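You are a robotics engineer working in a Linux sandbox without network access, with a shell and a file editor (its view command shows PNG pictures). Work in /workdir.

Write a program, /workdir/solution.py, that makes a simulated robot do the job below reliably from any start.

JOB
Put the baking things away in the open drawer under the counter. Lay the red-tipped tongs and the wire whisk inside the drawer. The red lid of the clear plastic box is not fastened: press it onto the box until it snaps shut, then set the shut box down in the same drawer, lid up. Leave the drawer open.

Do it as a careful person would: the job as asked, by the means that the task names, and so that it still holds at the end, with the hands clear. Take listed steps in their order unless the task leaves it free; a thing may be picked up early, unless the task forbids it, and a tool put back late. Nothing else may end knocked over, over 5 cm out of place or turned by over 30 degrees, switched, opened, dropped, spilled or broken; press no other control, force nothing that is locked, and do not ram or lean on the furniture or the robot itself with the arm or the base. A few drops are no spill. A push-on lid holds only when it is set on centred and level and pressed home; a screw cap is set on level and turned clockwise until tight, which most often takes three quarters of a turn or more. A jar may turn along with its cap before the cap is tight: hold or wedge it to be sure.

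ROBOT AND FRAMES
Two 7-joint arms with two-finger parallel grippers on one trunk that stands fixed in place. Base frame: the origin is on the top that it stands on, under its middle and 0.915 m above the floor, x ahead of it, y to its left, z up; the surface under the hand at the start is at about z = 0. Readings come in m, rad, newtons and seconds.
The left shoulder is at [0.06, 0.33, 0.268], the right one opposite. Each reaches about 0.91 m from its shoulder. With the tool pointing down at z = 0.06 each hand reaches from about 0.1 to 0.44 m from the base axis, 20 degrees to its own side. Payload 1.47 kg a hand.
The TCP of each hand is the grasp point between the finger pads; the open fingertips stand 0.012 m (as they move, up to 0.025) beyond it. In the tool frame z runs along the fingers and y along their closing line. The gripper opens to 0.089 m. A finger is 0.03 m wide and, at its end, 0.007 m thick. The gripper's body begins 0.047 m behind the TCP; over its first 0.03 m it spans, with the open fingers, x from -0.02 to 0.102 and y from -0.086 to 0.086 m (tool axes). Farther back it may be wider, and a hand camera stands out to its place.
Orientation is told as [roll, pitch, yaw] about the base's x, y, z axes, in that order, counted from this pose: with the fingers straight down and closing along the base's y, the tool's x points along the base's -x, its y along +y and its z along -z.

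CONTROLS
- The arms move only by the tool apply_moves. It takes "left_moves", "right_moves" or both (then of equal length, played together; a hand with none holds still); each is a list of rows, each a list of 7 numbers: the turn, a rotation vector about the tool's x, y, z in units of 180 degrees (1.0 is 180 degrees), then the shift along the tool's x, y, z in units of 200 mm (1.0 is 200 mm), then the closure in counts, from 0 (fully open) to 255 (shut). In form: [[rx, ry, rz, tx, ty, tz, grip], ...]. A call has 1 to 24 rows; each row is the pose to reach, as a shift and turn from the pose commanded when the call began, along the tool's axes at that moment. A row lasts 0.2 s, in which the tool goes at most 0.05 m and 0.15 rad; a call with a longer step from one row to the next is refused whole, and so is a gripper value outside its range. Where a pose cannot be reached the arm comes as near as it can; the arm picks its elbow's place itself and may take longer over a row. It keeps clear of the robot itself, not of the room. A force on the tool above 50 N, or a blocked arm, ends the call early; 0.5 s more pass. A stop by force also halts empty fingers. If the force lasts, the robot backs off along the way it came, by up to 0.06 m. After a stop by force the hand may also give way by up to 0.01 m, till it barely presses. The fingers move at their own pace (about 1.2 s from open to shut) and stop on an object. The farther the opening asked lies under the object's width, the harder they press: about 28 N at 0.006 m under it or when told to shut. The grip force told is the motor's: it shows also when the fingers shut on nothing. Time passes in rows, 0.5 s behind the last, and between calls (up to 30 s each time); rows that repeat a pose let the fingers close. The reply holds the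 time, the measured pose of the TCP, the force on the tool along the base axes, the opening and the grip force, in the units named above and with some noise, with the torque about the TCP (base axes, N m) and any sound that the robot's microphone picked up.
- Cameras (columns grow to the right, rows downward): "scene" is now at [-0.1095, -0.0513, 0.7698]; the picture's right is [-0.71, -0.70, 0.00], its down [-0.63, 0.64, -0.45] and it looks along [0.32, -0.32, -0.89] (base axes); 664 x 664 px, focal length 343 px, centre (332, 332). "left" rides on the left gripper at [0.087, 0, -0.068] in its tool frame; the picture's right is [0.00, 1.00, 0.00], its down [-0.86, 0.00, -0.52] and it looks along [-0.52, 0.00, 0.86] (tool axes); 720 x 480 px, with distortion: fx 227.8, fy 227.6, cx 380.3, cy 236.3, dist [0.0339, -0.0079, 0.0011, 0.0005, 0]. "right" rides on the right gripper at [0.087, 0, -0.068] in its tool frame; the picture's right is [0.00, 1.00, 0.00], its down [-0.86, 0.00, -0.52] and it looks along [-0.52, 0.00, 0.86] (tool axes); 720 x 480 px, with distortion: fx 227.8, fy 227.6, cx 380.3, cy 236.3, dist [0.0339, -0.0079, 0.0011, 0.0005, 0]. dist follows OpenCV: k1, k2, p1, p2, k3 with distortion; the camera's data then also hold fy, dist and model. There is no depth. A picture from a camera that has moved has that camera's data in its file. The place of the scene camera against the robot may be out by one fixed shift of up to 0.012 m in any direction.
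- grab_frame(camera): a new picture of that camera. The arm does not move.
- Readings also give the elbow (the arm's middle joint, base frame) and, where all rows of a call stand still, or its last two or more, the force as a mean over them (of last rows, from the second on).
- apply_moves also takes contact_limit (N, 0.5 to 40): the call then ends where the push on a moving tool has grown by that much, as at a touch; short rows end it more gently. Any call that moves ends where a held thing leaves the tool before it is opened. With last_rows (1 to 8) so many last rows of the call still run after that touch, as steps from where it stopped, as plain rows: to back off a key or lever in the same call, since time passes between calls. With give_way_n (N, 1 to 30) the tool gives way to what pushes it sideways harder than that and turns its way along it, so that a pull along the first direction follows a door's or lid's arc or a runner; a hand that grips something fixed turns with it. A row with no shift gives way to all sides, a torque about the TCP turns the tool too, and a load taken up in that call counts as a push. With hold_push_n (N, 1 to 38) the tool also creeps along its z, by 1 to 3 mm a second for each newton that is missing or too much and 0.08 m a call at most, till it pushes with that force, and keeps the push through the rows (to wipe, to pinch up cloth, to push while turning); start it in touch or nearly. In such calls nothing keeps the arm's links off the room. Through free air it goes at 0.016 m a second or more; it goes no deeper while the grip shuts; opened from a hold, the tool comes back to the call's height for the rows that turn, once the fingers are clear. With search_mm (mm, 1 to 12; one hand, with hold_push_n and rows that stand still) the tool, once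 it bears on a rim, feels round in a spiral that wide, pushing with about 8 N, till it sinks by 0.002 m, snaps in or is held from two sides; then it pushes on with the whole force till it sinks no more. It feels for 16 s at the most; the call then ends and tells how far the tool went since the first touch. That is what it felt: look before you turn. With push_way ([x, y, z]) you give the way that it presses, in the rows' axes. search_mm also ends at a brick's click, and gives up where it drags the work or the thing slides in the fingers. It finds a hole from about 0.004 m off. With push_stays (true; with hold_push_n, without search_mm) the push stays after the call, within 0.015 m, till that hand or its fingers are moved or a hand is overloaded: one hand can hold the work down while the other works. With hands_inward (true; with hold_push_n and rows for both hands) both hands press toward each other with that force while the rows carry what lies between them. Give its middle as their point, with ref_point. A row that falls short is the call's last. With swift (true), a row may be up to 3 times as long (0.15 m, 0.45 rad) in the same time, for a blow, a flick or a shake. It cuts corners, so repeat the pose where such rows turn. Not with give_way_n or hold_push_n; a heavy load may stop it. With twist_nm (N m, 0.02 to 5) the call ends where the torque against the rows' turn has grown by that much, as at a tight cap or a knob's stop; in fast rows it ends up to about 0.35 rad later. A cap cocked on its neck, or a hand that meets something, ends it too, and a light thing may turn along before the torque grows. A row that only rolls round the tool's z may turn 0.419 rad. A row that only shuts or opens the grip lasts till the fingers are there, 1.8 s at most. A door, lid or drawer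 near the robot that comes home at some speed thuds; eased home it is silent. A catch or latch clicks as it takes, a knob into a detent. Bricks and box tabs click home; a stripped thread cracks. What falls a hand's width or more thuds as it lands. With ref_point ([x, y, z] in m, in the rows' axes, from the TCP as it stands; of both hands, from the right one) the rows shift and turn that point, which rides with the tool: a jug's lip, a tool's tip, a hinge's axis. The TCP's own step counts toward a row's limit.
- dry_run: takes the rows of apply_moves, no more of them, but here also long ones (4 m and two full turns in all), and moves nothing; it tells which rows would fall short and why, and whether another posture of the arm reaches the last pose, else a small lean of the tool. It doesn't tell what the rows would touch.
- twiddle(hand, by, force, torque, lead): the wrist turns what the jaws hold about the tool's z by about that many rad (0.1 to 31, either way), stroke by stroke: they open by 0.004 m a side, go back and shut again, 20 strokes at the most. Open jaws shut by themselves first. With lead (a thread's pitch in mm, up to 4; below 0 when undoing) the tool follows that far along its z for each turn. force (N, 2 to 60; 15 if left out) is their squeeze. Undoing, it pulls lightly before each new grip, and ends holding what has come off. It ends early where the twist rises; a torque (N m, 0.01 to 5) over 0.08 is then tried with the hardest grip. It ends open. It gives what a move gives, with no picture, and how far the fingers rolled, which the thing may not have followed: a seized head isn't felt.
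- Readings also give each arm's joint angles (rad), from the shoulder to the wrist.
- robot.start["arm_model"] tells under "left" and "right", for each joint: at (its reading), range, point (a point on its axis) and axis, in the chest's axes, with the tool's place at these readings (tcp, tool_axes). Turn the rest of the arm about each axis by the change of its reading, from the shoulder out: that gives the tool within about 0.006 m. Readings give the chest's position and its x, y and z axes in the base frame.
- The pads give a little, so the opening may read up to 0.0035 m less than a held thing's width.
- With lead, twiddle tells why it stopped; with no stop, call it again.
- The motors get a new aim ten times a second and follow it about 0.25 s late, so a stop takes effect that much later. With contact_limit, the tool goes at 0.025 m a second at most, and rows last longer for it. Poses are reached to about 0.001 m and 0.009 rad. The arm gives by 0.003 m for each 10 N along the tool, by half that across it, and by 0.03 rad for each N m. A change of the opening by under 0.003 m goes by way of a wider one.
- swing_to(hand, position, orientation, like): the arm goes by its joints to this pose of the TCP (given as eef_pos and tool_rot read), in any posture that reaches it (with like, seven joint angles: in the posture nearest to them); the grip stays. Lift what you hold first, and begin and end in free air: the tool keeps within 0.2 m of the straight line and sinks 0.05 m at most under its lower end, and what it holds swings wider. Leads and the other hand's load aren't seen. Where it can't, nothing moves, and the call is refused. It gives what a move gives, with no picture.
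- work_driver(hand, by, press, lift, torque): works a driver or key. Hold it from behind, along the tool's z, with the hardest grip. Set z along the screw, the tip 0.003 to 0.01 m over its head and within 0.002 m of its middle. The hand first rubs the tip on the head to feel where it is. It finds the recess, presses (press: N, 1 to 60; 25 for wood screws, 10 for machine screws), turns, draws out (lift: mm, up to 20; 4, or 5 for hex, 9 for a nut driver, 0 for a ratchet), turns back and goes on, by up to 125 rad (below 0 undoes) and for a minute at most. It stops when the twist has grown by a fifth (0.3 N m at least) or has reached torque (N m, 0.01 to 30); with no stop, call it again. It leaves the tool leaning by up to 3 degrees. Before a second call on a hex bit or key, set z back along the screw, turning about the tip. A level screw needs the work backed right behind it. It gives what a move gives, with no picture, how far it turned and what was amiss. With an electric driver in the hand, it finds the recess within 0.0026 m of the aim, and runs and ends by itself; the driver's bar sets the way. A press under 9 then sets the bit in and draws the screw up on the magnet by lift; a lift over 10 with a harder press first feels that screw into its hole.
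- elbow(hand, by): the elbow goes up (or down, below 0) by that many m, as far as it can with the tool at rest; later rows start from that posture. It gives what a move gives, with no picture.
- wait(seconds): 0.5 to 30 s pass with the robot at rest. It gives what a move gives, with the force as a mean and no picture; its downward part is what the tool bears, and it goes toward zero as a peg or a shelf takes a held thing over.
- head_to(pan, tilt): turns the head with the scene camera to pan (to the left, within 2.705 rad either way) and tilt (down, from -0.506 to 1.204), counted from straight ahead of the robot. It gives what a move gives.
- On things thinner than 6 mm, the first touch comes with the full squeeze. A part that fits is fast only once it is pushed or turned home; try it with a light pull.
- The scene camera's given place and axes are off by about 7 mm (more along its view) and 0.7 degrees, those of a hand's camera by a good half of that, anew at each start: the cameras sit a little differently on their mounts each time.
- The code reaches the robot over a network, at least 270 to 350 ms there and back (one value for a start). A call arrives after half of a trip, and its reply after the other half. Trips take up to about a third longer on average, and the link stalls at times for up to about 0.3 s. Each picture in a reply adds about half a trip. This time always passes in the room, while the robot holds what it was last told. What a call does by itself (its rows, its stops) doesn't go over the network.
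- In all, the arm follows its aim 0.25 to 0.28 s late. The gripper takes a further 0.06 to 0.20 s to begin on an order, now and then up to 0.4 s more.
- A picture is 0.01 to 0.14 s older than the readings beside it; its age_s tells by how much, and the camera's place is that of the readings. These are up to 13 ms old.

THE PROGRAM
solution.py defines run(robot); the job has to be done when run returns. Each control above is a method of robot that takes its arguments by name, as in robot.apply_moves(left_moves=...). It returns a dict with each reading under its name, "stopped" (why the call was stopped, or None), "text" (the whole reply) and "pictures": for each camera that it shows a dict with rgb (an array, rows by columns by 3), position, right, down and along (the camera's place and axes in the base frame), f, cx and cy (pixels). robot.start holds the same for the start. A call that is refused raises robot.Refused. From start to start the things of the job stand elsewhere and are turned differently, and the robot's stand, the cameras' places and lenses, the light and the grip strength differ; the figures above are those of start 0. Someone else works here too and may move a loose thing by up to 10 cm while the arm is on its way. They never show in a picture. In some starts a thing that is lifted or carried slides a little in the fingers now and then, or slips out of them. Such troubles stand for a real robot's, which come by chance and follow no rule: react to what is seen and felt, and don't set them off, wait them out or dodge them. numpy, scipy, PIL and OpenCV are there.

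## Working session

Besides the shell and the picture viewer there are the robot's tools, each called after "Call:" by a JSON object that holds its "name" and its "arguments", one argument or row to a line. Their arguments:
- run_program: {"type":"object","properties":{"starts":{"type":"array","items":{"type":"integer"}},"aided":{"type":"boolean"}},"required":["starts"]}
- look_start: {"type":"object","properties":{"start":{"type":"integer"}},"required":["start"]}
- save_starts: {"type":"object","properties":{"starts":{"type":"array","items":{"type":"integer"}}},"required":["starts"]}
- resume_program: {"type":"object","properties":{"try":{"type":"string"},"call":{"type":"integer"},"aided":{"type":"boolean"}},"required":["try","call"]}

Start 0 reads:
time_s: 0.0
left_eef_pos: [0.4589, -0.0602, 0.2512]
left_tool_rot: [0.0, 0.0, 0.0]
left_force: [0.3, -0.2, 0.1]
left_ft_torque: [-0.01, -0.01, 0.0]
left_grip_width: 0.0892
left_finger_force: 0.0
left_joint angles: [0.695, 0.286, 0.093, 1.611, -0.028, 1.246, -2.347]
left_elbow: [0.1612, 0.2404, 0.5338]
right_eef_pos: [0.0687, -0.7304, 0.3415]
right_tool_rot: [0.0, 0.0, 0.0]
right_force: [-0.8, -0.3, 0.3]
right_ft_torque: [0.02, -0.01, 0.01]
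right_grip_width: 0.0889
right_finger_force: 0.1
right_joint angles: [-1.457, -0.265, -0.08, 1.99, -0.021, 1.415, 1.611]
right_elbow: [0.0513, -0.3049, 0.5653]
chest position: [0.0001, 0.0001, 0.2681]
chest axes: [[1.0, 0.0004, 0.0], [-0.0004, 1.0, 0.0], [0.0, 0.0, 1.0]]
head pan, tilt: [-0.794, 1.103]
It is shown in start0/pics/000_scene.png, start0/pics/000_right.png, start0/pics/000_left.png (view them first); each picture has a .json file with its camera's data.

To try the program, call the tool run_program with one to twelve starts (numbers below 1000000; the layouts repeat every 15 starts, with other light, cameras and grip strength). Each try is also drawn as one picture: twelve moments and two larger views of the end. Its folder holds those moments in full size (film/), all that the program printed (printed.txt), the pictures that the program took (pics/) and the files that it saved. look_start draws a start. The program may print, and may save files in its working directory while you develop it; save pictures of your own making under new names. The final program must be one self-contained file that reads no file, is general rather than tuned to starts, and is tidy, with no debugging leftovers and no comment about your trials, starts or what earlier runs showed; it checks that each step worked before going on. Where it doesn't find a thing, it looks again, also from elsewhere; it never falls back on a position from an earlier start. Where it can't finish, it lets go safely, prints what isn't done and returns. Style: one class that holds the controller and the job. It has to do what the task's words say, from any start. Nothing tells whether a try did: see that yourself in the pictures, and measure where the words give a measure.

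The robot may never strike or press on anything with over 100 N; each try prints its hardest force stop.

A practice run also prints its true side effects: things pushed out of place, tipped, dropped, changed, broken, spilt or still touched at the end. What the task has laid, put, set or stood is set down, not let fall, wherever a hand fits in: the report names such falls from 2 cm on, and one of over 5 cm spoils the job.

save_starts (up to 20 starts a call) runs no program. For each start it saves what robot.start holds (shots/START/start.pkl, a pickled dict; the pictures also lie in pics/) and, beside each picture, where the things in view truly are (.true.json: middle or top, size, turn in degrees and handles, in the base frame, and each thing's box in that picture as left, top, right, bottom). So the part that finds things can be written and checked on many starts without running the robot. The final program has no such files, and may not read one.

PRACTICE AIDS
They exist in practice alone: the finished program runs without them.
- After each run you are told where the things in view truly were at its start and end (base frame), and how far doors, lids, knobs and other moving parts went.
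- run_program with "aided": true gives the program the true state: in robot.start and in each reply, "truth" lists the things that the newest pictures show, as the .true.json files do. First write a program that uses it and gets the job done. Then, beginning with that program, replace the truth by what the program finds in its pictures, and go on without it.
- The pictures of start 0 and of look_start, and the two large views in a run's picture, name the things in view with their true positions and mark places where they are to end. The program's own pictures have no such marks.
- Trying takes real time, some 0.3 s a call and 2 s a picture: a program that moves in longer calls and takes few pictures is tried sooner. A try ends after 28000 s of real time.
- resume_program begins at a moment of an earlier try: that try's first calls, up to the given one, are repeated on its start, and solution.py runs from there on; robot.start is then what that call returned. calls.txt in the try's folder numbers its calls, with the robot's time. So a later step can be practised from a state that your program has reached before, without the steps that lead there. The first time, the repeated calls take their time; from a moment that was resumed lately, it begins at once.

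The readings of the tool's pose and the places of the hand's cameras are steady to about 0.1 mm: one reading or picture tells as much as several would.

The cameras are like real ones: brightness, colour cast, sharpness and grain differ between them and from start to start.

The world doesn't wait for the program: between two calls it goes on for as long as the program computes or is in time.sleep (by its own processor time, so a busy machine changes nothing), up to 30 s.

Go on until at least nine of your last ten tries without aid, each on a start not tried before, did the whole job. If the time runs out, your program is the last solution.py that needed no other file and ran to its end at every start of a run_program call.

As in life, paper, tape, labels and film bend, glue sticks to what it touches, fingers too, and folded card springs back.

```bash
cd /workdir; ls -laR . | head -60; cat start0/pics/*.json; nproc; free -g; python3 -V; pip list 2>/dev/null | head -60
```

```text
.:
total 16
drwxr-xr-x  4 agent agent 4096 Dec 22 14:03 .
drwxr-xr-x 22 root  root  4096 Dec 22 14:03 ..
drwxr-xr-x  2 agent agent 4096 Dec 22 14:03 pics
drwxr-xr-x  3 agent agent 4096 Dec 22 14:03 start0

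./pics:
total 8
drwxr-xr-x 2 agent agent 4096 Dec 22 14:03 .
drwxr-xr-x 4 agent agent 4096 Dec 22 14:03 ..

./start0:
total 12
drwxr-xr-x 3 agent agent 4096 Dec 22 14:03 .
drwxr-xr-x 4 agent agent 4096 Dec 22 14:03 ..
drwxr-xr-x 2 agent agent 4096 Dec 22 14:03 pics

./start0/pics:
total 1308
drwxr-xr-x 2 agent agent   4096 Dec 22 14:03 .
drwxr-xr-x 3 agent agent   4096 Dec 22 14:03 ..
-rw-r--r-- 1 agent agent    272 Jan  1  1970 000_left.json
-rw-r--r-- 1 agent agent 354946 Jan  1  1970 000_left.png
-rw-r--r-- 1 agent agent    275 Jan  1  1970 000_right.json
-rw-r--r-- 1 agent agent 375294 Jan  1  1970 000_right.png
-rw-r--r-- 1 agent agent    201 Jan  1  1970 000_scene.json
-rw-r--r-- 1 agent agent 581840 Jan  1  1970 000_scene.png
{"position": [0.3729, -0.0599, 0.3191], "right": [-0.001, 1.0, 0.0007], "down": [0.8563, 0.0006, 0.5164], "along": [0.5164, 0.0011, -0.8563], "f": 227.8, "cx": 380.3, "cy": 236.3, "fy": 227.6, "dist": [0.0339, -0.0079, 0.0011, 0.0005, 0], "model": "radial", "age_s": 0.04}{"position": [-0.0183, -0.7305, 0.4095], "right": [-0.0005, 1.0, 0.0006], "down": [0.8562, 0.0001, 0.5166], "along": [0.5166, 0.0007, -0.8562], "f": 227.8, "cx": 380.3, "cy": 236.3, "fy": 227.6, "dist": [0.0339, -0.0079, 0.0011, 0.0005, 0], "model": "radial", "age_s": 0.053}{"position": [-0.1095, -0.0513, 0.7698], "right": [-0.7125, -0.7017, 0.0], "down": [-0.6266, 0.6362, -0.4502], "along": [0.3159, -0.3208, -0.8929], "f": 342.8, "cx": 332.0, "cy": 332.0, "age_s": 0.047}2
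               total        used        free      shared  buff/cache   available
Mem:               3           0           3           0           0           3
Swap:              0           0           0
Python 3.13.15
```

View /workdir/start0/pics/000_scene.png

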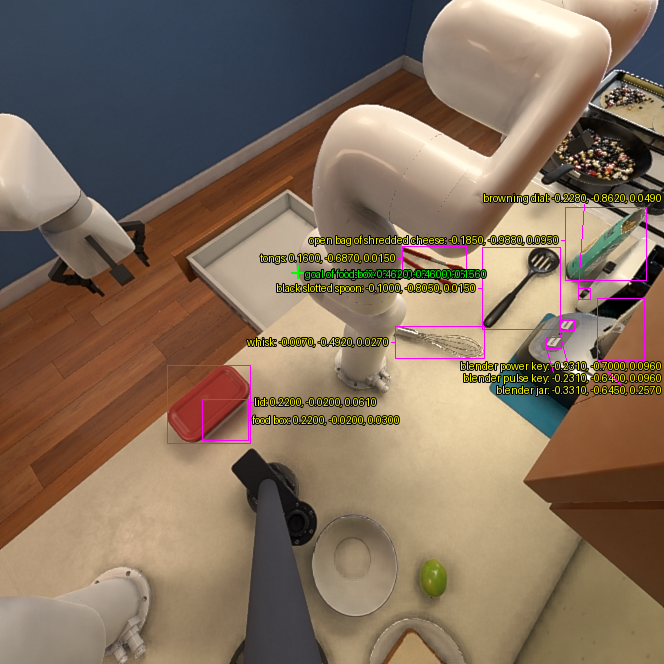

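View /workdir/start0/pics/000_left.png

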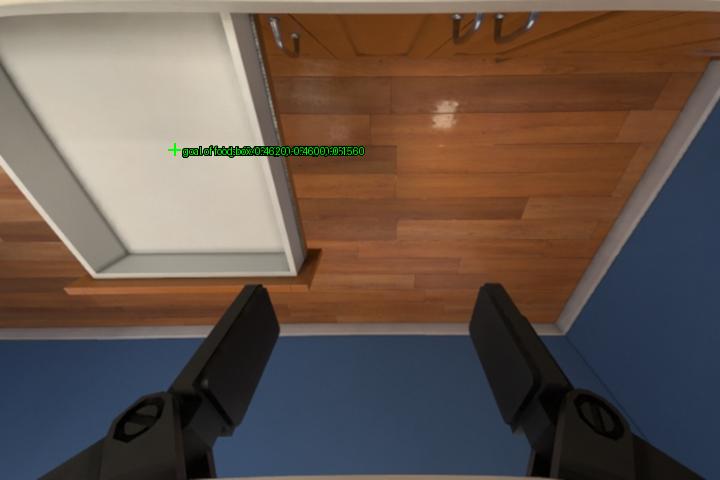

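View /workdir/start0/pics/000_right.png

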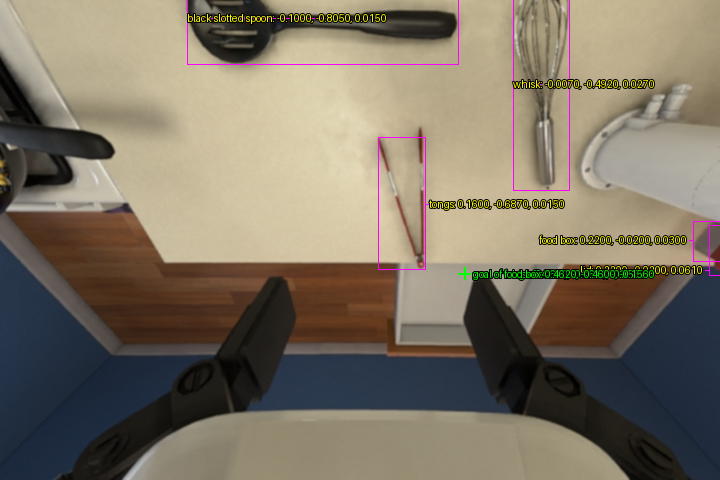

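Call:
{"name": "save_starts", "arguments": {
  "starts": [0,1,2,3,4,5,6,7,8,9,10,11,12,13,14]
}}

```text
shots/0: start.pkl, pics/000_scene.true.json, pics/000_right.true.json, pics/000_left.true.json
shots/1: start.pkl, pics/000_scene.true.json, pics/000_right.true.json, pics/000_left.true.json
shots/2: start.pkl, pics/000_scene.true.json, pics/000_right.true.json, pics/000_left.true.json
shots/3: start.pkl, pics/000_scene.true.json, pics/000_right.true.json, pics/000_left.true.json
shots/4: start.pkl, pics/000_scene.true.json, pics/000_right.true.json, pics/000_left.true.json
shots/5: start.pkl, pics/000_scene.true.json, pics/000_right.true.json, pics/000_left.true.json
shots/6: start.pkl, pics/000_scene.true.json, pics/000_right.true.json, pics/000_left.true.json
shots/7: start.pkl, pics/000_scene.true.json, pics/000_right.true.json, pics/000_left.true.json
shots/8: start.pkl, pics/000_scene.true.json, pics/000_right.true.json, pics/000_left.true.json
shots/9: start.pkl, pics/000_scene.true.json, pics/000_right.true.json, pics/000_left.true.json
shots/10: start.pkl, pics/000_scene.true.json, pics/000_right.true.json, pics/000_left.true.json
shots/11: start.pkl, pics/000_scene.true.json, pics/000_right.true.json, pics/000_left.true.json
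shots/12: start.pkl, pics/000_scene.true.json, pics/000_right.true.json, pics/000_left.true.json
shots/13: start.pkl, pics/000_scene.true.json, pics/000_right.true.json, pics/000_left.true.json
shots/14: start.pkl, pics/000_scene.true.json, pics/000_right.true.json, pics/000_left.true.json
```

```bash
cd /workdir; ls shots/0 shots/0/pics; for c in scene left right; do cat shots/0/pics/000_$c.true.json; echo; done; python3 -c "
import pickle
d=pickle.load(open('shots/0/start.pkl','rb'))
for k,v in d.items():
    if k=='pictures':
        for c,p in v.items(): print(c,{a:(b if a!='rgb' else b.shape) for a,b in p.items()})
    else: print(k,repr(v))
"; python3 -c "
import numpy, scipy, cv2, PIL; print(numpy.__version__, scipy.__version__, cv2.__version__, PIL.__version__)
import matplotlib"
```

```text
shots/0:
pics
start.pkl

shots/0/pics:
000_left.json
000_left.png
000_left.true.json
000_right.json
000_right.png
000_right.true.json
000_scene.json
000_scene.png
000_scene.true.json
{"time_s": 0.0, "things": [{"name": "tongs", "centre": [0.16, -0.687, 0.015], "size": [0.269, 0.045, 0.03], "yaw": -167.0, "tilt": 0, "foot_top_z": [0.0, 0.03], "handles": [[0.188, -0.666, 0.015]], "box": [402, 246, 466, 274]}, {"name": "narrow cupboard drawer inside", "top": [0.462, -0.46, -0.156], "size": [0.411, 0.486], "yaw": 90.0}, {"name": "whisk", "centre": [-0.007, -0.492, 0.027], "size": [0.289, 0.056, 0.053], "yaw": -155.0, "tilt": 0, "foot_top_z": [0.0, 0.053], "handles": [[0.065, -0.457, 0.014]], "box": [395, 326, 484, 358]}, {"name": "food box", "centre": [0.22, -0.02, 0.03], "size": [0.162, 0.09, 0.061], "yaw": 90.0, "tilt": 0, "foot_top_z": [0.0, 0.061], "box": [202, 399, 248, 440]}, {"name": "lid", "centre": [0.22, -0.02, 0.061], "size": [0.17, 0.098, 0.017], "yaw": 90.0, "tilt":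 0, "foot_top_z": [0.052, 0.069], "box": [167, 365, 250, 443]}, {"name": "black slotted spoon", "centre": [-0.1, -0.805, 0.015], "size": [0.346, 0.082, 0.032], "yaw": -90.0, "tilt": 0, "foot_top_z": [-0.002, 0.032], "handles": [[-0.1, -0.7, 0.014]], "box": [482, 247, 560, 329]}, {"name": "blender power key", "centre": [-0.231, -0.7, 0.096], "handles": [[-0.23, -0.7, 0.098]], "moves": "slides", "axis": [-0.62, 0.0, -0.79], "now": -0.0, "shut_open": [0.0, 0.002], "box": [559, 320, 574, 330]}, {"name": "blender pulse key", "centre": [-0.231, -0.64, 0.096], "handles": [[-0.23, -0.64, 0.098]], "moves": "slides", "axis": [-0.62, 0.0, -0.79], "now": -0.0, "shut_open": [0.0, 0.002], "box": [546, 337, 561, 348]}, {"name": "blender jar", "centre": [-0.331, -0.645, 0.257], "size": [0.19, 0.136, 0.215], "yaw": 90.0, "tilt": 0, "foot_top_z": [0.149, 0.364], "box": [597, 298, 644, 360]}, {"name": "browning dial", "centre": [-0.228, -0.862, 0.049], "handles": [[-0.228, -0.862, 0.049]], "moves": "turns", "axis": [-1.0, 0.0, 0.0], "pivot": [-0.235, -0.862, 0.049], "now": 100.0, "shut_open": [0.0, 240.0], "box": [578, 288, 590, 299]}, {"name": "open bag of shredded cheese", "centre": [-0.185, -0.988, 0.095], "size": [0.129, 0.061, 0.19], "yaw": 88.0, "tilt": 0, "foot_top_z": [0.0, 0.19], "box": [565, 207, 646, 280]}]}
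{"time_s": 0.0, "things": [{"name": "tongs", "centre": [0.16, -0.687, 0.015], "size": [0.269, 0.045, 0.03], "yaw": -167.0, "tilt": 0, "foot_top_z": [0.0, 0.03], "handles": [[0.188, -0.666, 0.015]]}, {"name": "narrow cupboard drawer inside", "top": [0.462, -0.46, -0.156], "size": [0.411, 0.486], "yaw": 90.0}, {"name": "whisk", "centre": [-0.007, -0.492, 0.027], "size": [0.289, 0.056, 0.053], "yaw": -155.0, "tilt": 0, "foot_top_z": [0.0, 0.053], "handles": [[0.065, -0.457, 0.014]]}, {"name": "food box", "centre": [0.22, -0.02, 0.03], "size": [0.162, 0.09, 0.061], "yaw": 90.0, "tilt": 0, "foot_top_z": [0.0, 0.061]}, {"name": "lid", "centre": [0.22, -0.02, 0.061], "size": [0.17, 0.098, 0.017], "yaw": 90.0, "tilt": 0, "foot_top_z": [0.052, 0.069]}, {"name": "black slotted spoon", "centre": [-0.1, -0.805, 0.015], "size": [0.346, 0.082, 0.032], "yaw": -90.0, "tilt": 0, "foot_top_z": [-0.002, 0.032], "handles": [[-0.1, -0.7, 0.014]]}, {"name": "blender power key", "centre": [-0.231, -0.7, 0.096], "handles": [[-0.23, -0.7, 0.098]], "moves": "slides", "axis": [-0.62, 0.0, -0.79], "now": -0.0, "shut_open": [0.0, 0.002]}, {"name": "blender pulse key", "centre": [-0.231, -0.64, 0.096], "handles": [[-0.23, -0.64, 0.098]], "moves": "slides", "axis": [-0.62, 0.0, -0.79], "now": -0.0, "shut_open": [0.0, 0.002]}, {"name": "blender jar", "centre": [-0.331, -0.645, 0.257], "size": [0.19, 0.136, 0.215], "yaw": 90.0, "tilt": 0, "foot_top_z": [0.149, 0.364]}, {"name": "browning dial", "centre": [-0.228, -0.862, 0.049], "handles": [[-0.228, -0.862, 0.049]], "moves": "turns", "axis": [-1.0, 0.0, 0.0], "pivot": [-0.235, -0.862, 0.049], "now": 100.0, "shut_open": [0.0, 240.0]}, {"name": "open bag of shredded cheese", "centre": [-0.185, -0.988, 0.095], "size": [0.129, 0.061, 0.19], "yaw": 88.0, "tilt":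 0, "foot_top_z": [0.0, 0.19]}]}
{"time_s": 0.0, "things": [{"name": "tongs", "centre": [0.16, -0.687, 0.015], "size": [0.269, 0.045, 0.03], "yaw": -167.0, "tilt": 0, "foot_top_z": [0.0, 0.03], "handles": [[0.188, -0.666, 0.015]], "box": [378, 137, 425, 269]}, {"name": "narrow cupboard drawer inside", "top": [0.462, -0.46, -0.156], "size": [0.411, 0.486], "yaw": 90.0}, {"name": "whisk", "centre": [-0.007, -0.492, 0.027], "size": [0.289, 0.056, 0.053], "yaw": -155.0, "tilt": 0, "foot_top_z": [0.0, 0.053], "handles": [[0.065, -0.457, 0.014]], "box": [513, -25, 569, 190]}, {"name": "food box", "centre": [0.22, -0.02, 0.03], "size": [0.162, 0.09, 0.061], "yaw": 90.0, "tilt": 0, "foot_top_z": [0.0, 0.061], "box": [693, 221, 773, 261]}, {"name": "lid", "centre": [0.22, -0.02, 0.061], "size": [0.17, 0.098, 0.017], "yaw": 90.0, "tilt": 0, "foot_top_z": [0.052, 0.069], "box": [709, 225, 773, 275]}, {"name": "black slotted spoon", "centre": [-0.1, -0.805, 0.015], "size": [0.346, 0.082, 0.032], "yaw": -90.0, "tilt": 0, "foot_top_z": [-0.002, 0.032], "handles": [[-0.1, -0.7, 0.014]], "box": [187, -23, 458, 64]}, {"name": "blender power key", "centre": [-0.231, -0.7, 0.096], "handles": [[-0.23, -0.7, 0.098]], "moves": "slides", "axis": [-0.62, 0.0, -0.79], "now": -0.0, "shut_open": [0.0, 0.002]}, {"name": "blender pulse key", "centre": [-0.231, -0.64, 0.096], "handles": [[-0.23, -0.64, 0.098]], "moves": "slides", "axis": [-0.62, 0.0, -0.79], "now": -0.0, "shut_open": [0.0, 0.002]}, {"name": "blender jar", "centre": [-0.331, -0.645, 0.257], "size": [0.19, 0.136, 0.215], "yaw": 90.0, "tilt": 0, "foot_top_z": [0.149, 0.364]}, {"name": "browning dial", "centre": [-0.228, -0.862, 0.049], "handles": [[-0.228, -0.862, 0.049]], "moves": "turns", "axis": [-1.0, 0.0, 0.0], "pivot": [-0.235, -0.862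, 0.049], "now": 100.0, "shut_open": [0.0, 240.0]}, {"name": "open bag of shredded cheese", "centre": [-0.185, -0.988, 0.095], "size": [0.129, 0.061, 0.19], "yaw": 88.0, "tilt": 0, "foot_top_z": [0.0, 0.19]}]}
stopped None
text 'time_s: 0.0\nleft_eef_pos: [0.4589, -0.0602, 0.2512]\nleft_tool_rot: [0.0, 0.0, 0.0]\nleft_force: [0.3, -0.2, 0.1]\nleft_ft_torque: [-0.01, -0.01, 0.0]\nleft_grip_width: 0.0892\nleft_finger_force: 0.0\nleft_joint angles: [0.695, 0.286, 0.093, 1.611, -0.028, 1.246, -2.347]\nleft_elbow: [0.1612, 0.2404, 0.5338]\nright_eef_pos: [0.0687, -0.7304, 0.3415]\nright_tool_rot: [0.0, 0.0, 0.0]\nright_force: [-0.8, -0.3, 0.3]\nright_ft_torque: [0.02, -0.01, 0.01]\nright_grip_width: 0.0889\nright_finger_force: 0.1\nright_joint angles: [-1.457, -0.265, -0.08, 1.99, -0.021, 1.415, 1.611]\nright_elbow: [0.0513, -0.3049, 0.5653]\nchest position: [0.0001, 0.0001, 0.2681]\nchest axes: [[1.0, 0.0004, 0.0], [-0.0004, 1.0, 0.0], [0.0, 0.0, 1.0]]\nhead pan, tilt: [-0.794, 1.103]'
time_s 0.0
left_eef_pos [0.4589, -0.0602, 0.2512]
left_tool_rot [0.0, 0.0, 0.0]
left_force [0.3, -0.2, 0.1]
left_ft_torque [-0.01, -0.01, 0.0]
left_grip_width 0.0892
left_finger_force 0.0
left_joint angles [0.695, 0.286, 0.093, 1.611, -0.028, 1.246, -2.347]
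left_elbow [0.1612, 0.2404, 0.5338]
right_eef_pos [0.0687, -0.7304, 0.3415]
right_tool_rot [0.0, 0.0, 0.0]
right_force [-0.8, -0.3, 0.3]
right_ft_torque [0.02, -0.01, 0.01]
right_grip_width 0.0889
right_finger_force 0.1
right_joint angles [-1.457, -0.265, -0.08, 1.99, -0.021, 1.415, 1.611]
right_elbow [0.0513, -0.3049, 0.5653]
chest position [0.0001, 0.0001, 0.2681]
chest axes [[1.0, 0.0004, 0.0], [-0.0004, 1.0, 0.0], [0.0, 0.0, 1.0]]
head pan, tilt [-0.794, 1.103]
scene {'position': array([-0.1095, -0.0513,  0.7698]), 'right': array([-0.7125, -0.7017,  0.    ]), 'down': array([-0.6266,  0.6362, -0.4502]), 'along': array([ 0.3159, -0.3208, -0.8929]), 'f': 342.8, 'cx': 332.0, 'cy': 332.0, 'age_s': 0.047, 'rgb': (664, 664, 3)}
right {'position': array([-0.0183, -0.7305,  0.4095]), 'right': array([-5.e-04,  1.e+00,  6.e-04]), 'down': array([8.562e-01, 1.000e-04, 5.166e-01]), 'along': array([ 5.166e-01,  7.000e-04, -8.562e-01]), 'f': 227.8, 'cx': 380.3, 'cy': 236.3, 'fy': 227.6, 'dist': array([ 0.0339, -0.0079,  0.0011,  0.0005,  0.    ]), 'model': 'radial', 'age_s': 0.053, 'rgb': (480, 720, 3)}
left {'position': array([ 0.3729, -0.0599,  0.3191]), 'right': array([-1.e-03,  1.e+00,  7.e-04]), 'down': array([8.563e-01, 6.000e-04, 5.164e-01]), 'along': array([ 0.5164,  0.0011, -0.8563]), 'f': 227.8, 'cx': 380.3, 'cy': 236.3, 'fy': 227.6, 'dist': array([ 0.0339, -0.0079,  0.0011,  0.0005,  0.    ]), 'model': 'radial', 'age_s': 0.04, 'rgb': (480, 720, 3)}
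arm_model {'left': {'at': [0.69516, 0.28641, 0.09303, 1.61111, -0.02775, 1.24547, -2.34782], 'range': [[-3.05433, 3.05433], [-2.02458, 2.05949], [-3.05433, 3.05433], [-0.05236, 3.15905], [-3.05433, 3.05433], [-1.65806, 3.10669], [-3.05433, 3.05433]], 'point': [[0.06, 0.33, 0.0], [0.06, 0.33, 0.0], [0.1236, 0.277, 0.2811], [0.1589, 0.2411, 0.2663], [0.4055, -0.0063, 0.2303], [0.4055, -0.0063, 0.2303], [0.4588, -0.0604, 0.1333]], 'axis': [[0.0, 0.0, -1.0], [0.6405, 0.768, 0.0], [-0.2169, 0.1809, -0.9593], [0.7062, 0.7076, -0.0262], [-0.6647, 0.6753, 0.3196], [0.7127, 0.7015, 0.0001], [0.0, -0.0001, 1.0]], 'slides': [False, False, False, False, False, False, False], 'tcp': [0.4588, -0.0604, -0.0165], 'tool_axes': [[-1.0, -0.0004, 0.0], [-0.0004, 1.0, 0.0001], [0.0, 0.0001, -1.0]]}, 'right': {'at': [-1.457, -0.26529, -0.07976, 1.9902, -0.02112, 1.41581, 1.61094], 'range': [[-3.05433, 3.05433], [-2.02458, 2.05949], [-3.05433, 3.05433], [-0.05236, 3.15905], [-3.05433, 3.05433], [-1.65806, 3.10669], [-3.05433, 3.05433]], 'point': [[0.06, -0.33, 0.0], [0.06, -0.33, 0.0], [0.0513, -0.2537, 0.2828], [0.0529, -0.3043, 0.2965], [0.0653, -0.6545, 0.3202], [0.0653, -0.6545, 0.3202], [0.0683, -0.7304, 0.2232]], 'axis': [[0.0, 0.0, 1.0], [0.9935, 0.1135, 0.0], [-0.0298, 0.2605, 0.965], [0.9991, 0.0368, 0.0209], [0.0396, -0.9872, -0.1543], [0.9992, 0.0401, 0.0], [0.0, 0.0, -1.0]], 'slides': [False, False, False, False, False, False, False], 'tcp': [0.0683, -0.7304, 0.0734], 'tool_axes': [[-1.0, 0.0001, 0.0], [0.0001, 1.0, 0.0], [0.0, 0.0, -1.0]]}}
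2.3.5 1.16.1 4.12.0 12.3.0Traceback (most recent call last):
  File "<string>", line 3, in <module>
    import matplotlib
ModuleNotFoundError: No module named 'matplotlib'
```

```bash
cd /workdir; python3 -c "
import pickle,json
for s in range(15):
    d=pickle.load(open(f'shots/{s}/start.pkl','rb'))
    t=json.load(open(f'shots/{s}/pics/000_scene.true.json'))['things']
    print('---',s,d['left_eef_pos'],d['left_tool_rot'],d['right_eef_pos'],d['right_tool_rot'],d['head pan, tilt'],d['chest position'], d['pictures']['scene']['position'], d['pictures']['scene']['f'])
    for x in t:
        if x['name'] in ('tongs','whisk','food box','lid') or 'drawer' in x['name']:
            print('   ',{k:v for k,v in x.items() if k!='box'})
    print('    others:',[(x['name'],x.get('centre')) for x in t if not(x['name'] in ('tongs','whisk','food box','lid') or 'drawer' in x['name'])])
"
python3 -c "
from PIL import Image
for c in ['scene','left','right']:
    ims=[Image.open(f'/workdir/shots/{s}/pics/000_{c}.png') for s in range(15)]
    w,h=ims[0].size
    k=0.6 if c=='scene' else 0.6
    w2,h2=int(w*k),int(h*k)
    M=Image.new('RGB',(w2*4,h2*4))
    for i,im in enumerate(ims): M.paste(im.resize((w2,h2)),((i%4)*w2,(i//4)*h2))
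    M.save(f'/tmp/m_{c}.png')
"
```

```text
--- 0 [0.4589, -0.0602, 0.2512] [0.0, 0.0, 0.0] [0.0687, -0.7304, 0.3415] [0.0, 0.0, 0.0] [-0.794, 1.103] [0.0001, 0.0001, 0.2681] [-0.1095 -0.0513  0.7698] 342.8
    {'name': 'tongs', 'centre': [0.16, -0.687, 0.015], 'size': [0.269, 0.045, 0.03], 'yaw': -167.0, 'tilt': 0, 'foot_top_z': [0.0, 0.03], 'handles': [[0.188, -0.666, 0.015]]}
    {'name': 'narrow cupboard drawer inside', 'top': [0.462, -0.46, -0.156], 'size': [0.411, 0.486], 'yaw': 90.0}
    {'name': 'whisk', 'centre': [-0.007, -0.492, 0.027], 'size': [0.289, 0.056, 0.053], 'yaw': -155.0, 'tilt': 0, 'foot_top_z': [0.0, 0.053], 'handles': [[0.065, -0.457, 0.014]]}
    {'name': 'food box', 'centre': [0.22, -0.02, 0.03], 'size': [0.162, 0.09, 0.061], 'yaw': 90.0, 'tilt': 0, 'foot_top_z': [0.0, 0.061]}
    {'name': 'lid', 'centre': [0.22, -0.02, 0.061], 'size': [0.17, 0.098, 0.017], 'yaw': 90.0, 'tilt': 0, 'foot_top_z': [0.052, 0.069]}
    others: [('black slotted spoon', [-0.1, -0.805, 0.015]), ('blender power key', [-0.231, -0.7, 0.096]), ('blender pulse key', [-0.231, -0.64, 0.096]), ('blender jar', [-0.331, -0.645, 0.257]), ('browning dial', [-0.228, -0.862, 0.049]), ('open bag of shredded cheese', [-0.185, -0.988, 0.095])]
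--- 1 [0.3895, -0.0406, 0.3131] [0.0, 0.0, 0.0] [0.0686, -0.7304, 0.2907] [0.0, 0.0, 0.0] [-0.724, 1.054] [0.0, -0.0001, 0.2682] [-0.1029 -0.0505  0.7736] 313.5
    {'name': 'tongs', 'centre': [0.101, -0.631, 0.015], 'size': [0.269, 0.045, 0.03], 'yaw': -6.0, 'tilt': 0, 'foot_top_z': [0.0, 0.03], 'handles': [[0.068, -0.642, 0.015]]}
    {'name': 'narrow cupboard drawer inside', 'top': [0.462, -0.46, -0.156], 'size': [0.411, 0.486], 'yaw': 90.0}
    {'name': 'whisk', 'centre': [0.11, -0.888, 0.027], 'size': [0.289, 0.056, 0.053], 'yaw': -50.0, 'tilt': 0, 'foot_top_z': [0.0, 0.053], 'handles': [[0.058, -0.828, 0.014]]}
    {'name': 'food box', 'centre': [0.22, -0.02, 0.03], 'size': [0.162, 0.09, 0.061], 'yaw': 90.0, 'tilt': 0, 'foot_top_z': [0.0, 0.061]}
    {'name': 'lid', 'centre': [0.22, -0.02, 0.061], 'size': [0.17, 0.098, 0.017], 'yaw': 90.0, 'tilt': 0, 'foot_top_z': [0.052, 0.069]}
    others: [('black slotted spoon', [-0.1, -0.805, 0.015]), ('blender power key', [-0.231, -0.7, 0.096]), ('blender pulse key', [-0.231, -0.64, 0.096]), ('browning dial', [-0.228, -0.862, 0.049]), ('blender jar', [-0.331, -0.645, 0.257]), ('open bag of shredded cheese', [-0.185, -0.988, 0.095]), ('blender base', [-0.297, -0.67, 0.082])]
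--- 2 [0.3871, -0.0585, 0.2834] [0.0, 0.0, 0.0] [0.4032, -0.4682, 0.322] [-0.001, 0.0, 0.0] [-0.874, 1.201] [-0.0, 0.0001, 0.2681] [-0.1194 -0.0485  0.7634] 306.0
    {'name': 'tongs', 'centre': [-0.033, -0.556, 0.015], 'size': [0.269, 0.045, 0.03], 'yaw': -14.0, 'tilt': 0, 'foot_top_z': [0.0, 0.03], 'handles': [[-0.068, -0.562, 0.015]]}
    {'name': 'narrow cupboard drawer inside', 'top': [0.462, -0.46, -0.156], 'size': [0.411, 0.486], 'yaw': 90.0}
    {'name': 'whisk', 'centre': [0.095, -0.663, 0.027], 'size': [0.289, 0.056, 0.053], 'yaw': 180.0, 'tilt': 0, 'foot_top_z': [0.0, 0.053], 'handles': [[0.175, -0.661, 0.014]]}
    {'name': 'food box', 'centre': [0.22, -0.02, 0.03], 'size': [0.162, 0.09, 0.061], 'yaw': 90.0, 'tilt': 0, 'foot_top_z': [0.0, 0.061]}
    {'name': 'lid', 'centre': [0.22, -0.02, 0.061], 'size': [0.17, 0.098, 0.017], 'yaw': 90.0, 'tilt': 0, 'foot_top_z': [0.052, 0.069]}
    others: []
--- 3 [0.4614, -0.0345, 0.2165] [0.0, 0.0, 0.0] [0.0682, -0.7303, 0.2943] [0.0, 0.001, 0.0] [-0.663, 1.065] [-0.0001, -0.0001, 0.268] [-0.1007 -0.0463  0.7728] 303.1
    {'name': 'tongs', 'centre': [0.09, -0.503, 0.015], 'size': [0.269, 0.045, 0.03], 'yaw': -171.0, 'tilt': 0, 'foot_top_z': [0.0, 0.03], 'handles': [[0.119, -0.483, 0.015]]}
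    {'name': 'narrow cupboard drawer inside', 'top': [0.462, -0.46, -0.156], 'size': [0.411, 0.486], 'yaw': 90.0}
    {'name': 'whisk', 'centre': [0.113, -0.848, 0.027], 'size': [0.289, 0.056, 0.053], 'yaw': -119.0, 'tilt': 0, 'foot_top_z': [0.0, 0.053], 'handles': [[0.15, -0.777, 0.014]]}
    {'name': 'food box', 'centre': [0.22, -0.02, 0.03], 'size': [0.162, 0.09, 0.061], 'yaw': 90.0, 'tilt': 0, 'foot_top_z': [0.0, 0.061]}
    {'name': 'lid', 'centre': [0.22, -0.02, 0.061], 'size': [0.17, 0.098, 0.017], 'yaw': 90.0, 'tilt': 0, 'foot_top_z': [0.052, 0.069]}
    others: [('black slotted spoon', [-0.1, -0.805, 0.015]), ('blender power key', [-0.231, -0.7, 0.096]), ('blender pulse key', [-0.231, -0.64, 0.096]), ('blender jar', [-0.331, -0.645, 0.257]), ('browning dial', [-0.229, -0.862, 0.049]), ('open bag of shredded cheese', [-0.186, -0.988, 0.095]), ('blender base', [-0.297, -0.67, 0.082])]
--- 4 [0.4625, -0.0083, 0.2968] [0.0, 0.0, 0.0] [0.4254, -0.4872, 0.2601] [0.0, -0.001, 0.002] [-0.798, 1.161] [-0.0, 0.0001, 0.268] [-0.1132 -0.0478  0.7659] 259.5
    {'name': 'tongs', 'centre': [-0.049, -0.502, 0.015], 'size': [0.269, 0.045, 0.03], 'yaw': 157.0, 'tilt': 0, 'foot_top_z': [0.0, 0.03], 'handles': [[-0.014, -0.502, 0.015]]}
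    {'name': 'narrow cupboard drawer inside', 'top': [0.412, -0.46, -0.156], 'size': [0.411, 0.486], 'yaw': 90.0}
    {'name': 'whisk', 'centre': [0.119, -0.773, 0.027], 'size': [0.289, 0.056, 0.053], 'yaw': -9.0, 'tilt': 0, 'foot_top_z': [0.0, 0.053], 'handles': [[0.04, -0.762, 0.014]]}
    {'name': 'food box', 'centre': [0.17, -0.02, 0.03], 'size': [0.162, 0.09, 0.061], 'yaw': 90.0, 'tilt': 0, 'foot_top_z': [0.0, 0.061]}
    {'name': 'lid', 'centre': [0.17, -0.02, 0.061], 'size': [0.17, 0.098, 0.017], 'yaw': 90.0, 'tilt': 0, 'foot_top_z': [0.052, 0.069]}
    {'name': 'narrow cupboard drawer', 'centre': [0.478, -0.46, -0.137], 'handles': [[0.725, -0.46, -0.12]], 'moves': 'slides', 'axis': [1.0, 0.0, 0.0], 'now': 0.475, 'shut_open': [0.0, 0.475]}
    others: []
--- 5 [0.4584, -0.0612, 0.2503] [0.0, 0.0, 0.0] [0.0683, -0.7305, 0.3374] [0.0, 0.0, 0.0] [-0.77, 1.073] [-0.0001, 0.0001, 0.268] [-0.1065 -0.0519  0.7721] 247.4
    {'name': 'tongs', 'centre': [0.177, -0.443, 0.015], 'size': [0.269, 0.045, 0.03], 'yaw': -166.0, 'tilt': 0, 'foot_top_z': [0.0, 0.03], 'handles': [[0.205, -0.421, 0.015]]}
    {'name': 'narrow cupboard drawer inside', 'top': [0.462, -0.46, -0.156], 'size': [0.411, 0.486], 'yaw': 90.0}
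    {'name': 'whisk', 'centre': [0.215, -0.855, 0.027], 'size': [0.289, 0.056, 0.053], 'yaw': -55.0, 'tilt': 0, 'foot_top_z': [0.0, 0.053], 'handles': [[0.167, -0.791, 0.014]]}
    {'name': 'food box', 'centre': [0.22, -0.02, 0.03], 'size': [0.162, 0.09, 0.061], 'yaw': 90.0, 'tilt': 0, 'foot_top_z': [0.0, 0.061]}
    {'name': 'lid', 'centre': [0.22, -0.02, 0.061], 'size': [0.17, 0.098, 0.017], 'yaw': 90.0, 'tilt': 0, 'foot_top_z': [0.052, 0.069]}
    others: [('black slotted spoon', [-0.1, -0.805, 0.015]), ('blender power key', [-0.231, -0.7, 0.096]), ('blender pulse key', [-0.231, -0.64, 0.096]), ('blender jar', [-0.331, -0.645, 0.257]), ('browning dial', [-0.229, -0.862, 0.049]), ('open bag of shredded cheese', [-0.186, -0.988, 0.095])]
--- 6 [0.3888, -0.0449, 0.3057] [0.0, 0.0, 0.0] [0.0688, -0.7303, 0.2814] [0.0, 0.0, 0.0] [-0.909, 1.066] [-0.0, 0.0001, 0.268] [-0.1139 -0.0593  0.7726] 247.8
    {'name': 'tongs', 'centre': [0.032, -0.535, 0.015], 'size': [0.269, 0.045, 0.03], 'yaw': 37.0, 'tilt': 0, 'foot_top_z': [0.0, 0.03], 'handles': [[0.016, -0.566, 0.015]]}
    {'name': 'narrow cupboard drawer inside', 'top': [0.412, -0.46, -0.156], 'size': [0.411, 0.486], 'yaw': 90.0}
    {'name': 'whisk', 'centre': [0.118, -0.861, 0.027], 'size': [0.289, 0.056, 0.053], 'yaw': 162.0, 'tilt': 0, 'foot_top_z': [0.0, 0.053], 'handles': [[0.195, -0.884, 0.014]]}
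    {'name': 'food box', 'centre': [0.17, -0.02, 0.03], 'size': [0.162, 0.09, 0.061], 'yaw': 90.0, 'tilt': 0, 'foot_top_z': [0.0, 0.061]}
    {'name': 'lid', 'centre': [0.17, -0.02, 0.061], 'size': [0.17, 0.098, 0.017], 'yaw': 90.0, 'tilt': 0, 'foot_top_z': [0.052, 0.069]}
    others: [('black slotted spoon', [-0.15, -0.805, 0.015]), ('blender power key', [-0.281, -0.7, 0.096]), ('blender pulse key', [-0.281, -0.64, 0.096]), ('browning dial', [-0.278, -0.862, 0.049]), ('open bag of shredded cheese', [-0.235, -0.988, 0.095])]
--- 7 [0.3901, -0.0349, 0.3193] [0.0, 0.0, 0.002] [0.3896, -0.5087, 0.281] [0.0, 0.0, 0.0] [-0.84, 1.059] [0.0001, -0.0001, 0.268] [-0.1094 -0.0564  0.7732] 291.4
    {'name': 'tongs', 'centre': [0.001, -0.481, 0.015], 'size': [0.269, 0.045, 0.03], 'yaw': -169.0, 'tilt': 0, 'foot_top_z': [0.0, 0.03], 'handles': [[0.029, -0.461, 0.015]]}
    {'name': 'narrow cupboard drawer inside', 'top': [0.462, -0.46, -0.156], 'size': [0.411, 0.486], 'yaw': 90.0}
    {'name': 'whisk', 'centre': [0.114, -0.696, 0.027], 'size': [0.289, 0.056, 0.053], 'yaw': 75.0, 'tilt': 0, 'foot_top_z': [0.0, 0.053], 'handles': [[0.096, -0.774, 0.014]]}
    {'name': 'food box', 'centre': [0.22, -0.02, 0.03], 'size': [0.162, 0.09, 0.061], 'yaw': 90.0, 'tilt': 0, 'foot_top_z': [0.0, 0.061]}
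    {'name': 'lid', 'centre': [0.22, -0.02, 0.061], 'size': [0.17, 0.098, 0.017], 'yaw': 90.0, 'tilt': 0, 'foot_top_z': [0.052, 0.069]}
    {'name': 'narrow cupboard drawer', 'centre': [0.528, -0.46, -0.137], 'handles': [[0.775, -0.46, -0.12]], 'moves': 'slides', 'axis': [1.0, 0.0, 0.0], 'now': 0.475, 'shut_open': [0.0, 0.475]}
    others: []
--- 8 [0.4625, -0.0084, 0.3201] [0.0, 0.0, 0.0] [0.0687, -0.7304, 0.3242] [0.0, 0.0, 0.0] [-0.815, 1.098] [-0.0001, -0.0, 0.2677] [-0.1103 -0.0529  0.7704] 315.3
    {'name': 'tongs', 'centre': [0.073, -0.773, 0.015], 'size': [0.269, 0.045, 0.03], 'yaw': -159.0, 'tilt': 0, 'foot_top_z': [0.0, 0.03], 'handles': [[0.098, -0.748, 0.015]]}
    {'name': 'narrow cupboard drawer inside', 'top': [0.412, -0.46, -0.156], 'size': [0.411, 0.486], 'yaw': 90.0}
    {'name': 'whisk', 'centre': [0.113, -0.511, 0.027], 'size': [0.289, 0.056, 0.053], 'yaw': -41.0, 'tilt': 0, 'foot_top_z': [0.0, 0.053], 'handles': [[0.052, -0.46, 0.014]]}
    {'name': 'food box', 'centre': [0.17, -0.02, 0.03], 'size': [0.162, 0.09, 0.061], 'yaw': 90.0, 'tilt': 0, 'foot_top_z': [0.0, 0.061]}
    {'name': 'lid', 'centre': [0.17, -0.02, 0.061], 'size': [0.17, 0.098, 0.017], 'yaw': 90.0, 'tilt': 0, 'foot_top_z': [0.052, 0.069]}
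    others: [('black slotted spoon', [-0.15, -0.805, 0.015]), ('blender power key', [-0.281, -0.7, 0.096]), ('blender pulse key', [-0.281, -0.64, 0.096])]
--- 9 [0.3861, -0.0663, 0.3384] [0.0, 0.0, 0.0] [0.0684, -0.7304, 0.2637] [0.0, 0.0, 0.0] [-0.848, 0.965] [0.0001, -0.0001, 0.2679] [-0.1049 -0.0625  0.7806] 286.9
    {'name': 'tongs', 'centre': [0.111, -0.504, 0.015], 'size': [0.269, 0.045, 0.03], 'yaw': 5.0, 'tilt': 0, 'foot_top_z': [0.0, 0.03], 'handles': [[0.08, -0.521, 0.015]]}
    {'name': 'narrow cupboard drawer inside', 'top': [0.462, -0.46, -0.156], 'size': [0.411, 0.486], 'yaw': 90.0}
    {'name': 'whisk', 'centre': [0.098, -0.855, 0.027], 'size': [0.289, 0.056, 0.053], 'yaw': 150.0, 'tilt': 0, 'foot_top_z': [0.0, 0.053], 'handles': [[0.169, -0.893, 0.014]]}
    {'name': 'food box', 'centre': [0.22, -0.02, 0.03], 'size': [0.162, 0.09, 0.061], 'yaw': 90.0, 'tilt': 0, 'foot_top_z': [0.0, 0.061]}
    {'name': 'lid', 'centre': [0.22, -0.02, 0.061], 'size': [0.17, 0.098, 0.017], 'yaw': 90.0, 'tilt': 0, 'foot_top_z': [0.052, 0.069]}
    others: [('black slotted spoon', [-0.1, -0.805, 0.015]), ('blender power key', [-0.231, -0.7, 0.096]), ('blender pulse key', [-0.231, -0.64, 0.096]), ('browning dial', [-0.229, -0.862, 0.049]), ('blender jar', [-0.331, -0.645, 0.257]), ('open bag of shredded cheese', [-0.186, -0.988, 0.095]), ('blender base', [-0.297, -0.67, 0.082])]
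--- 10 [0.3901, -0.0347, 0.3337] [0.0, 0.0, 0.0] [0.0683, -0.7304, 0.2825] [0.0, 0.0, 0.0] [-0.766, 1.047] [-0.0, 0.0001, 0.268] [-0.1046 -0.0532  0.7741] 336.9
    {'name': 'tongs', 'centre': [0.111, -0.544, 0.015], 'size': [0.269, 0.045, 0.03], 'yaw': 166.0, 'tilt': 0, 'foot_top_z': [0.0, 0.03], 'handles': [[0.146, -0.538, 0.015]]}
    {'name': 'narrow cupboard drawer inside', 'top': [0.462, -0.46, -0.156], 'size': [0.411, 0.486], 'yaw': 90.0}
    {'name': 'whisk', 'centre': [0.084, -0.882, 0.027], 'size': [0.289, 0.056, 0.053], 'yaw': 116.0, 'tilt': 0, 'foot_top_z': [0.0, 0.053], 'handles': [[0.121, -0.953, 0.014]]}
    {'name': 'food box', 'centre': [0.22, -0.02, 0.03], 'size': [0.162, 0.09, 0.061], 'yaw': 90.0, 'tilt': 0, 'foot_top_z': [0.0, 0.061]}
    {'name': 'lid', 'centre': [0.22, -0.02, 0.061], 'size': [0.17, 0.098, 0.017], 'yaw': 90.0, 'tilt': 0, 'foot_top_z': [0.052, 0.069]}
    others: [('black slotted spoon', [-0.1, -0.805, 0.015]), ('blender power key', [-0.231, -0.7, 0.096]), ('blender pulse key', [-0.231, -0.64, 0.096]), ('browning dial', [-0.229, -0.862, 0.049]), ('blender jar', [-0.331, -0.645, 0.257]), ('open bag of shredded cheese', [-0.186, -0.988, 0.095]), ('blender base', [-0.297, -0.67, 0.082])]
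--- 11 [0.3882, -0.0507, 0.2834] [0.0, 0.0, 0.0] [0.0685, -0.7302, 0.2568] [0.0, 0.0, 0.0] [-0.785, 1.173] [-0.0, -0.0001, 0.268] [-0.1136 -0.0464  0.765 ] 319.2
    {'name': 'tongs', 'centre': [0.025, -0.507, 0.015], 'size': [0.269, 0.045, 0.03], 'yaw': -173.0, 'tilt': 0, 'foot_top_z': [0.0, 0.03], 'handles': [[0.055, -0.488, 0.015]]}
    {'name': 'narrow cupboard drawer inside', 'top': [0.462, -0.46, -0.156], 'size': [0.411, 0.486], 'yaw': 90.0}
    {'name': 'whisk', 'centre': [0.095, -0.663, 0.027], 'size': [0.289, 0.056, 0.053], 'yaw': 180.0, 'tilt': 0, 'foot_top_z': [0.0, 0.053], 'handles': [[0.175, -0.661, 0.014]]}
    {'name': 'food box', 'centre': [0.22, -0.02, 0.03], 'size': [0.162, 0.09, 0.061], 'yaw': 90.0, 'tilt': 0, 'foot_top_z': [0.0, 0.061]}
    {'name': 'lid', 'centre': [0.22, -0.02, 0.061], 'size': [0.17, 0.098, 0.017], 'yaw': 90.0, 'tilt': 0, 'foot_top_z': [0.052, 0.069]}
    others: [('black slotted spoon', [-0.1, -0.805, 0.015]), ('blender power key', [-0.231, -0.7, 0.096]), ('blender pulse key', [-0.231, -0.64, 0.096]), ('browning dial', [-0.229, -0.862, 0.049]), ('open bag of shredded cheese', [-0.186, -0.988, 0.095]), ('blender base', [-0.297, -0.67, 0.082])]
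--- 12 [0.4614, -0.0347, 0.2166] [0.0, 0.0, 0.0] [0.0682, -0.7305, 0.2593] [0.0, 0.0, 0.0] [-0.749, 1.086] [0.0001, -0.0, 0.268] [-0.1062 -0.05    0.7712] 329.0
    {'name': 'tongs', 'centre': [0.083, -0.504, 0.015], 'size': [0.269, 0.045, 0.03], 'yaw': -180.0, 'tilt': 0, 'foot_top_z': [0.0, 0.03], 'handles': [[0.115, -0.489, 0.015]]}
    {'name': 'narrow cupboard drawer inside', 'top': [0.462, -0.46, -0.156], 'size': [0.411, 0.486], 'yaw': 90.0}
    {'name': 'whisk', 'centre': [0.14, -0.801, 0.027], 'size': [0.289, 0.056, 0.053], 'yaw': 113.0, 'tilt': 0, 'foot_top_z': [0.0, 0.053], 'handles': [[0.173, -0.874, 0.014]]}
    {'name': 'food box', 'centre': [0.22, -0.02, 0.03], 'size': [0.162, 0.09, 0.061], 'yaw': 90.0, 'tilt': 0, 'foot_top_z': [0.0, 0.061]}
    {'name': 'lid', 'centre': [0.22, -0.02, 0.061], 'size': [0.17, 0.098, 0.017], 'yaw': 90.0, 'tilt': 0, 'foot_top_z': [0.052, 0.069]}
    others: [('black slotted spoon', [-0.1, -0.805, 0.015]), ('blender power key', [-0.231, -0.7, 0.096]), ('blender pulse key', [-0.231, -0.64, 0.096]), ('browning dial', [-0.229, -0.862, 0.049]), ('blender jar', [-0.331, -0.645, 0.257]), ('open bag of shredded cheese', [-0.186, -0.988, 0.095]), ('blender base', [-0.297, -0.67, 0.082])]
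--- 13 [0.3873, -0.0577, 0.3098] [0.0, 0.0, 0.0] [0.0683, -0.7304, 0.3033] [0.0, 0.0, 0.0] [-0.695, 1.075] [0.0002, -0.0001, 0.268] [-0.1028 -0.0476  0.772 ] 290.2
    {'name': 'tongs', 'centre': [0.088, -0.469, 0.015], 'size': [0.269, 0.045, 0.03], 'yaw': 23.0, 'tilt': 0, 'foot_top_z': [0.0, 0.03], 'handles': [[0.064, -0.495, 0.015]]}
    {'name': 'narrow cupboard drawer inside', 'top': [0.462, -0.46, -0.156], 'size': [0.411, 0.486], 'yaw': 90.0}
    {'name': 'whisk', 'centre': [0.095, -0.663, 0.027], 'size': [0.289, 0.056, 0.053], 'yaw': 180.0, 'tilt': 0, 'foot_top_z': [0.0, 0.053], 'handles': [[0.175, -0.661, 0.014]]}
    {'name': 'food box', 'centre': [0.22, -0.02, 0.03], 'size': [0.162, 0.09, 0.061], 'yaw': 90.0, 'tilt': 0, 'foot_top_z': [0.0, 0.061]}
    {'name': 'lid', 'centre': [0.22, -0.02, 0.061], 'size': [0.17, 0.098, 0.017], 'yaw': 90.0, 'tilt': 0, 'foot_top_z': [0.052, 0.069]}
    others: [('black slotted spoon', [-0.1, -0.805, 0.015]), ('blender power key', [-0.231, -0.7, 0.096]), ('blender pulse key', [-0.231, -0.64, 0.096]), ('blender jar', [-0.331, -0.645, 0.257]), ('browning dial', [-0.229, -0.862, 0.049]), ('open bag of shredded cheese', [-0.186, -0.988, 0.095]), ('blender base', [-0.297, -0.67, 0.082])]
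--- 14 [0.4626, -0.0178, 0.2451] [0.0, 0.0, 0.0] [0.4338, -0.4718, 0.2816] [0.0, 0.0, 0.0] [-0.81, 0.984] [0.0001, 0.0001, 0.268] [-0.1037 -0.0593  0.7791] 276.3
    {'name': 'tongs', 'centre': [-0.031, -0.468, 0.015], 'size': [0.269, 0.045, 0.03], 'yaw': -1.0, 'tilt': 0, 'foot_top_z': [0.0, 0.03], 'handles': [[-0.063, -0.482, 0.015]]}
    {'name': 'narrow cupboard drawer inside', 'top': [0.462, -0.46, -0.156], 'size': [0.411, 0.486], 'yaw': 90.0}
    {'name': 'whisk', 'centre': [0.184, -0.449, 0.027], 'size': [0.289, 0.056, 0.053], 'yaw': -86.0, 'tilt': 0, 'foot_top_z': [0.0, 0.053], 'handles': [[0.177, -0.369, 0.014]]}
    {'name': 'food box', 'centre': [0.22, -0.02, 0.03], 'size': [0.162, 0.09, 0.061], 'yaw': 90.0, 'tilt': 0, 'foot_top_z': [0.0, 0.061]}
    {'name': 'lid', 'centre': [0.22, -0.02, 0.061], 'size': [0.17, 0.098, 0.017], 'yaw': 90.0, 'tilt': 0, 'foot_top_z': [0.052, 0.069]}
    {'name': 'narrow cupboard drawer', 'centre': [0.527, -0.46, -0.137], 'handles': [[0.775, -0.46, -0.12]], 'moves': 'slides', 'axis': [1.0, 0.0, 0.0], 'now': 0.475, 'shut_open': [0.0, 0.475]}
    others: []
```

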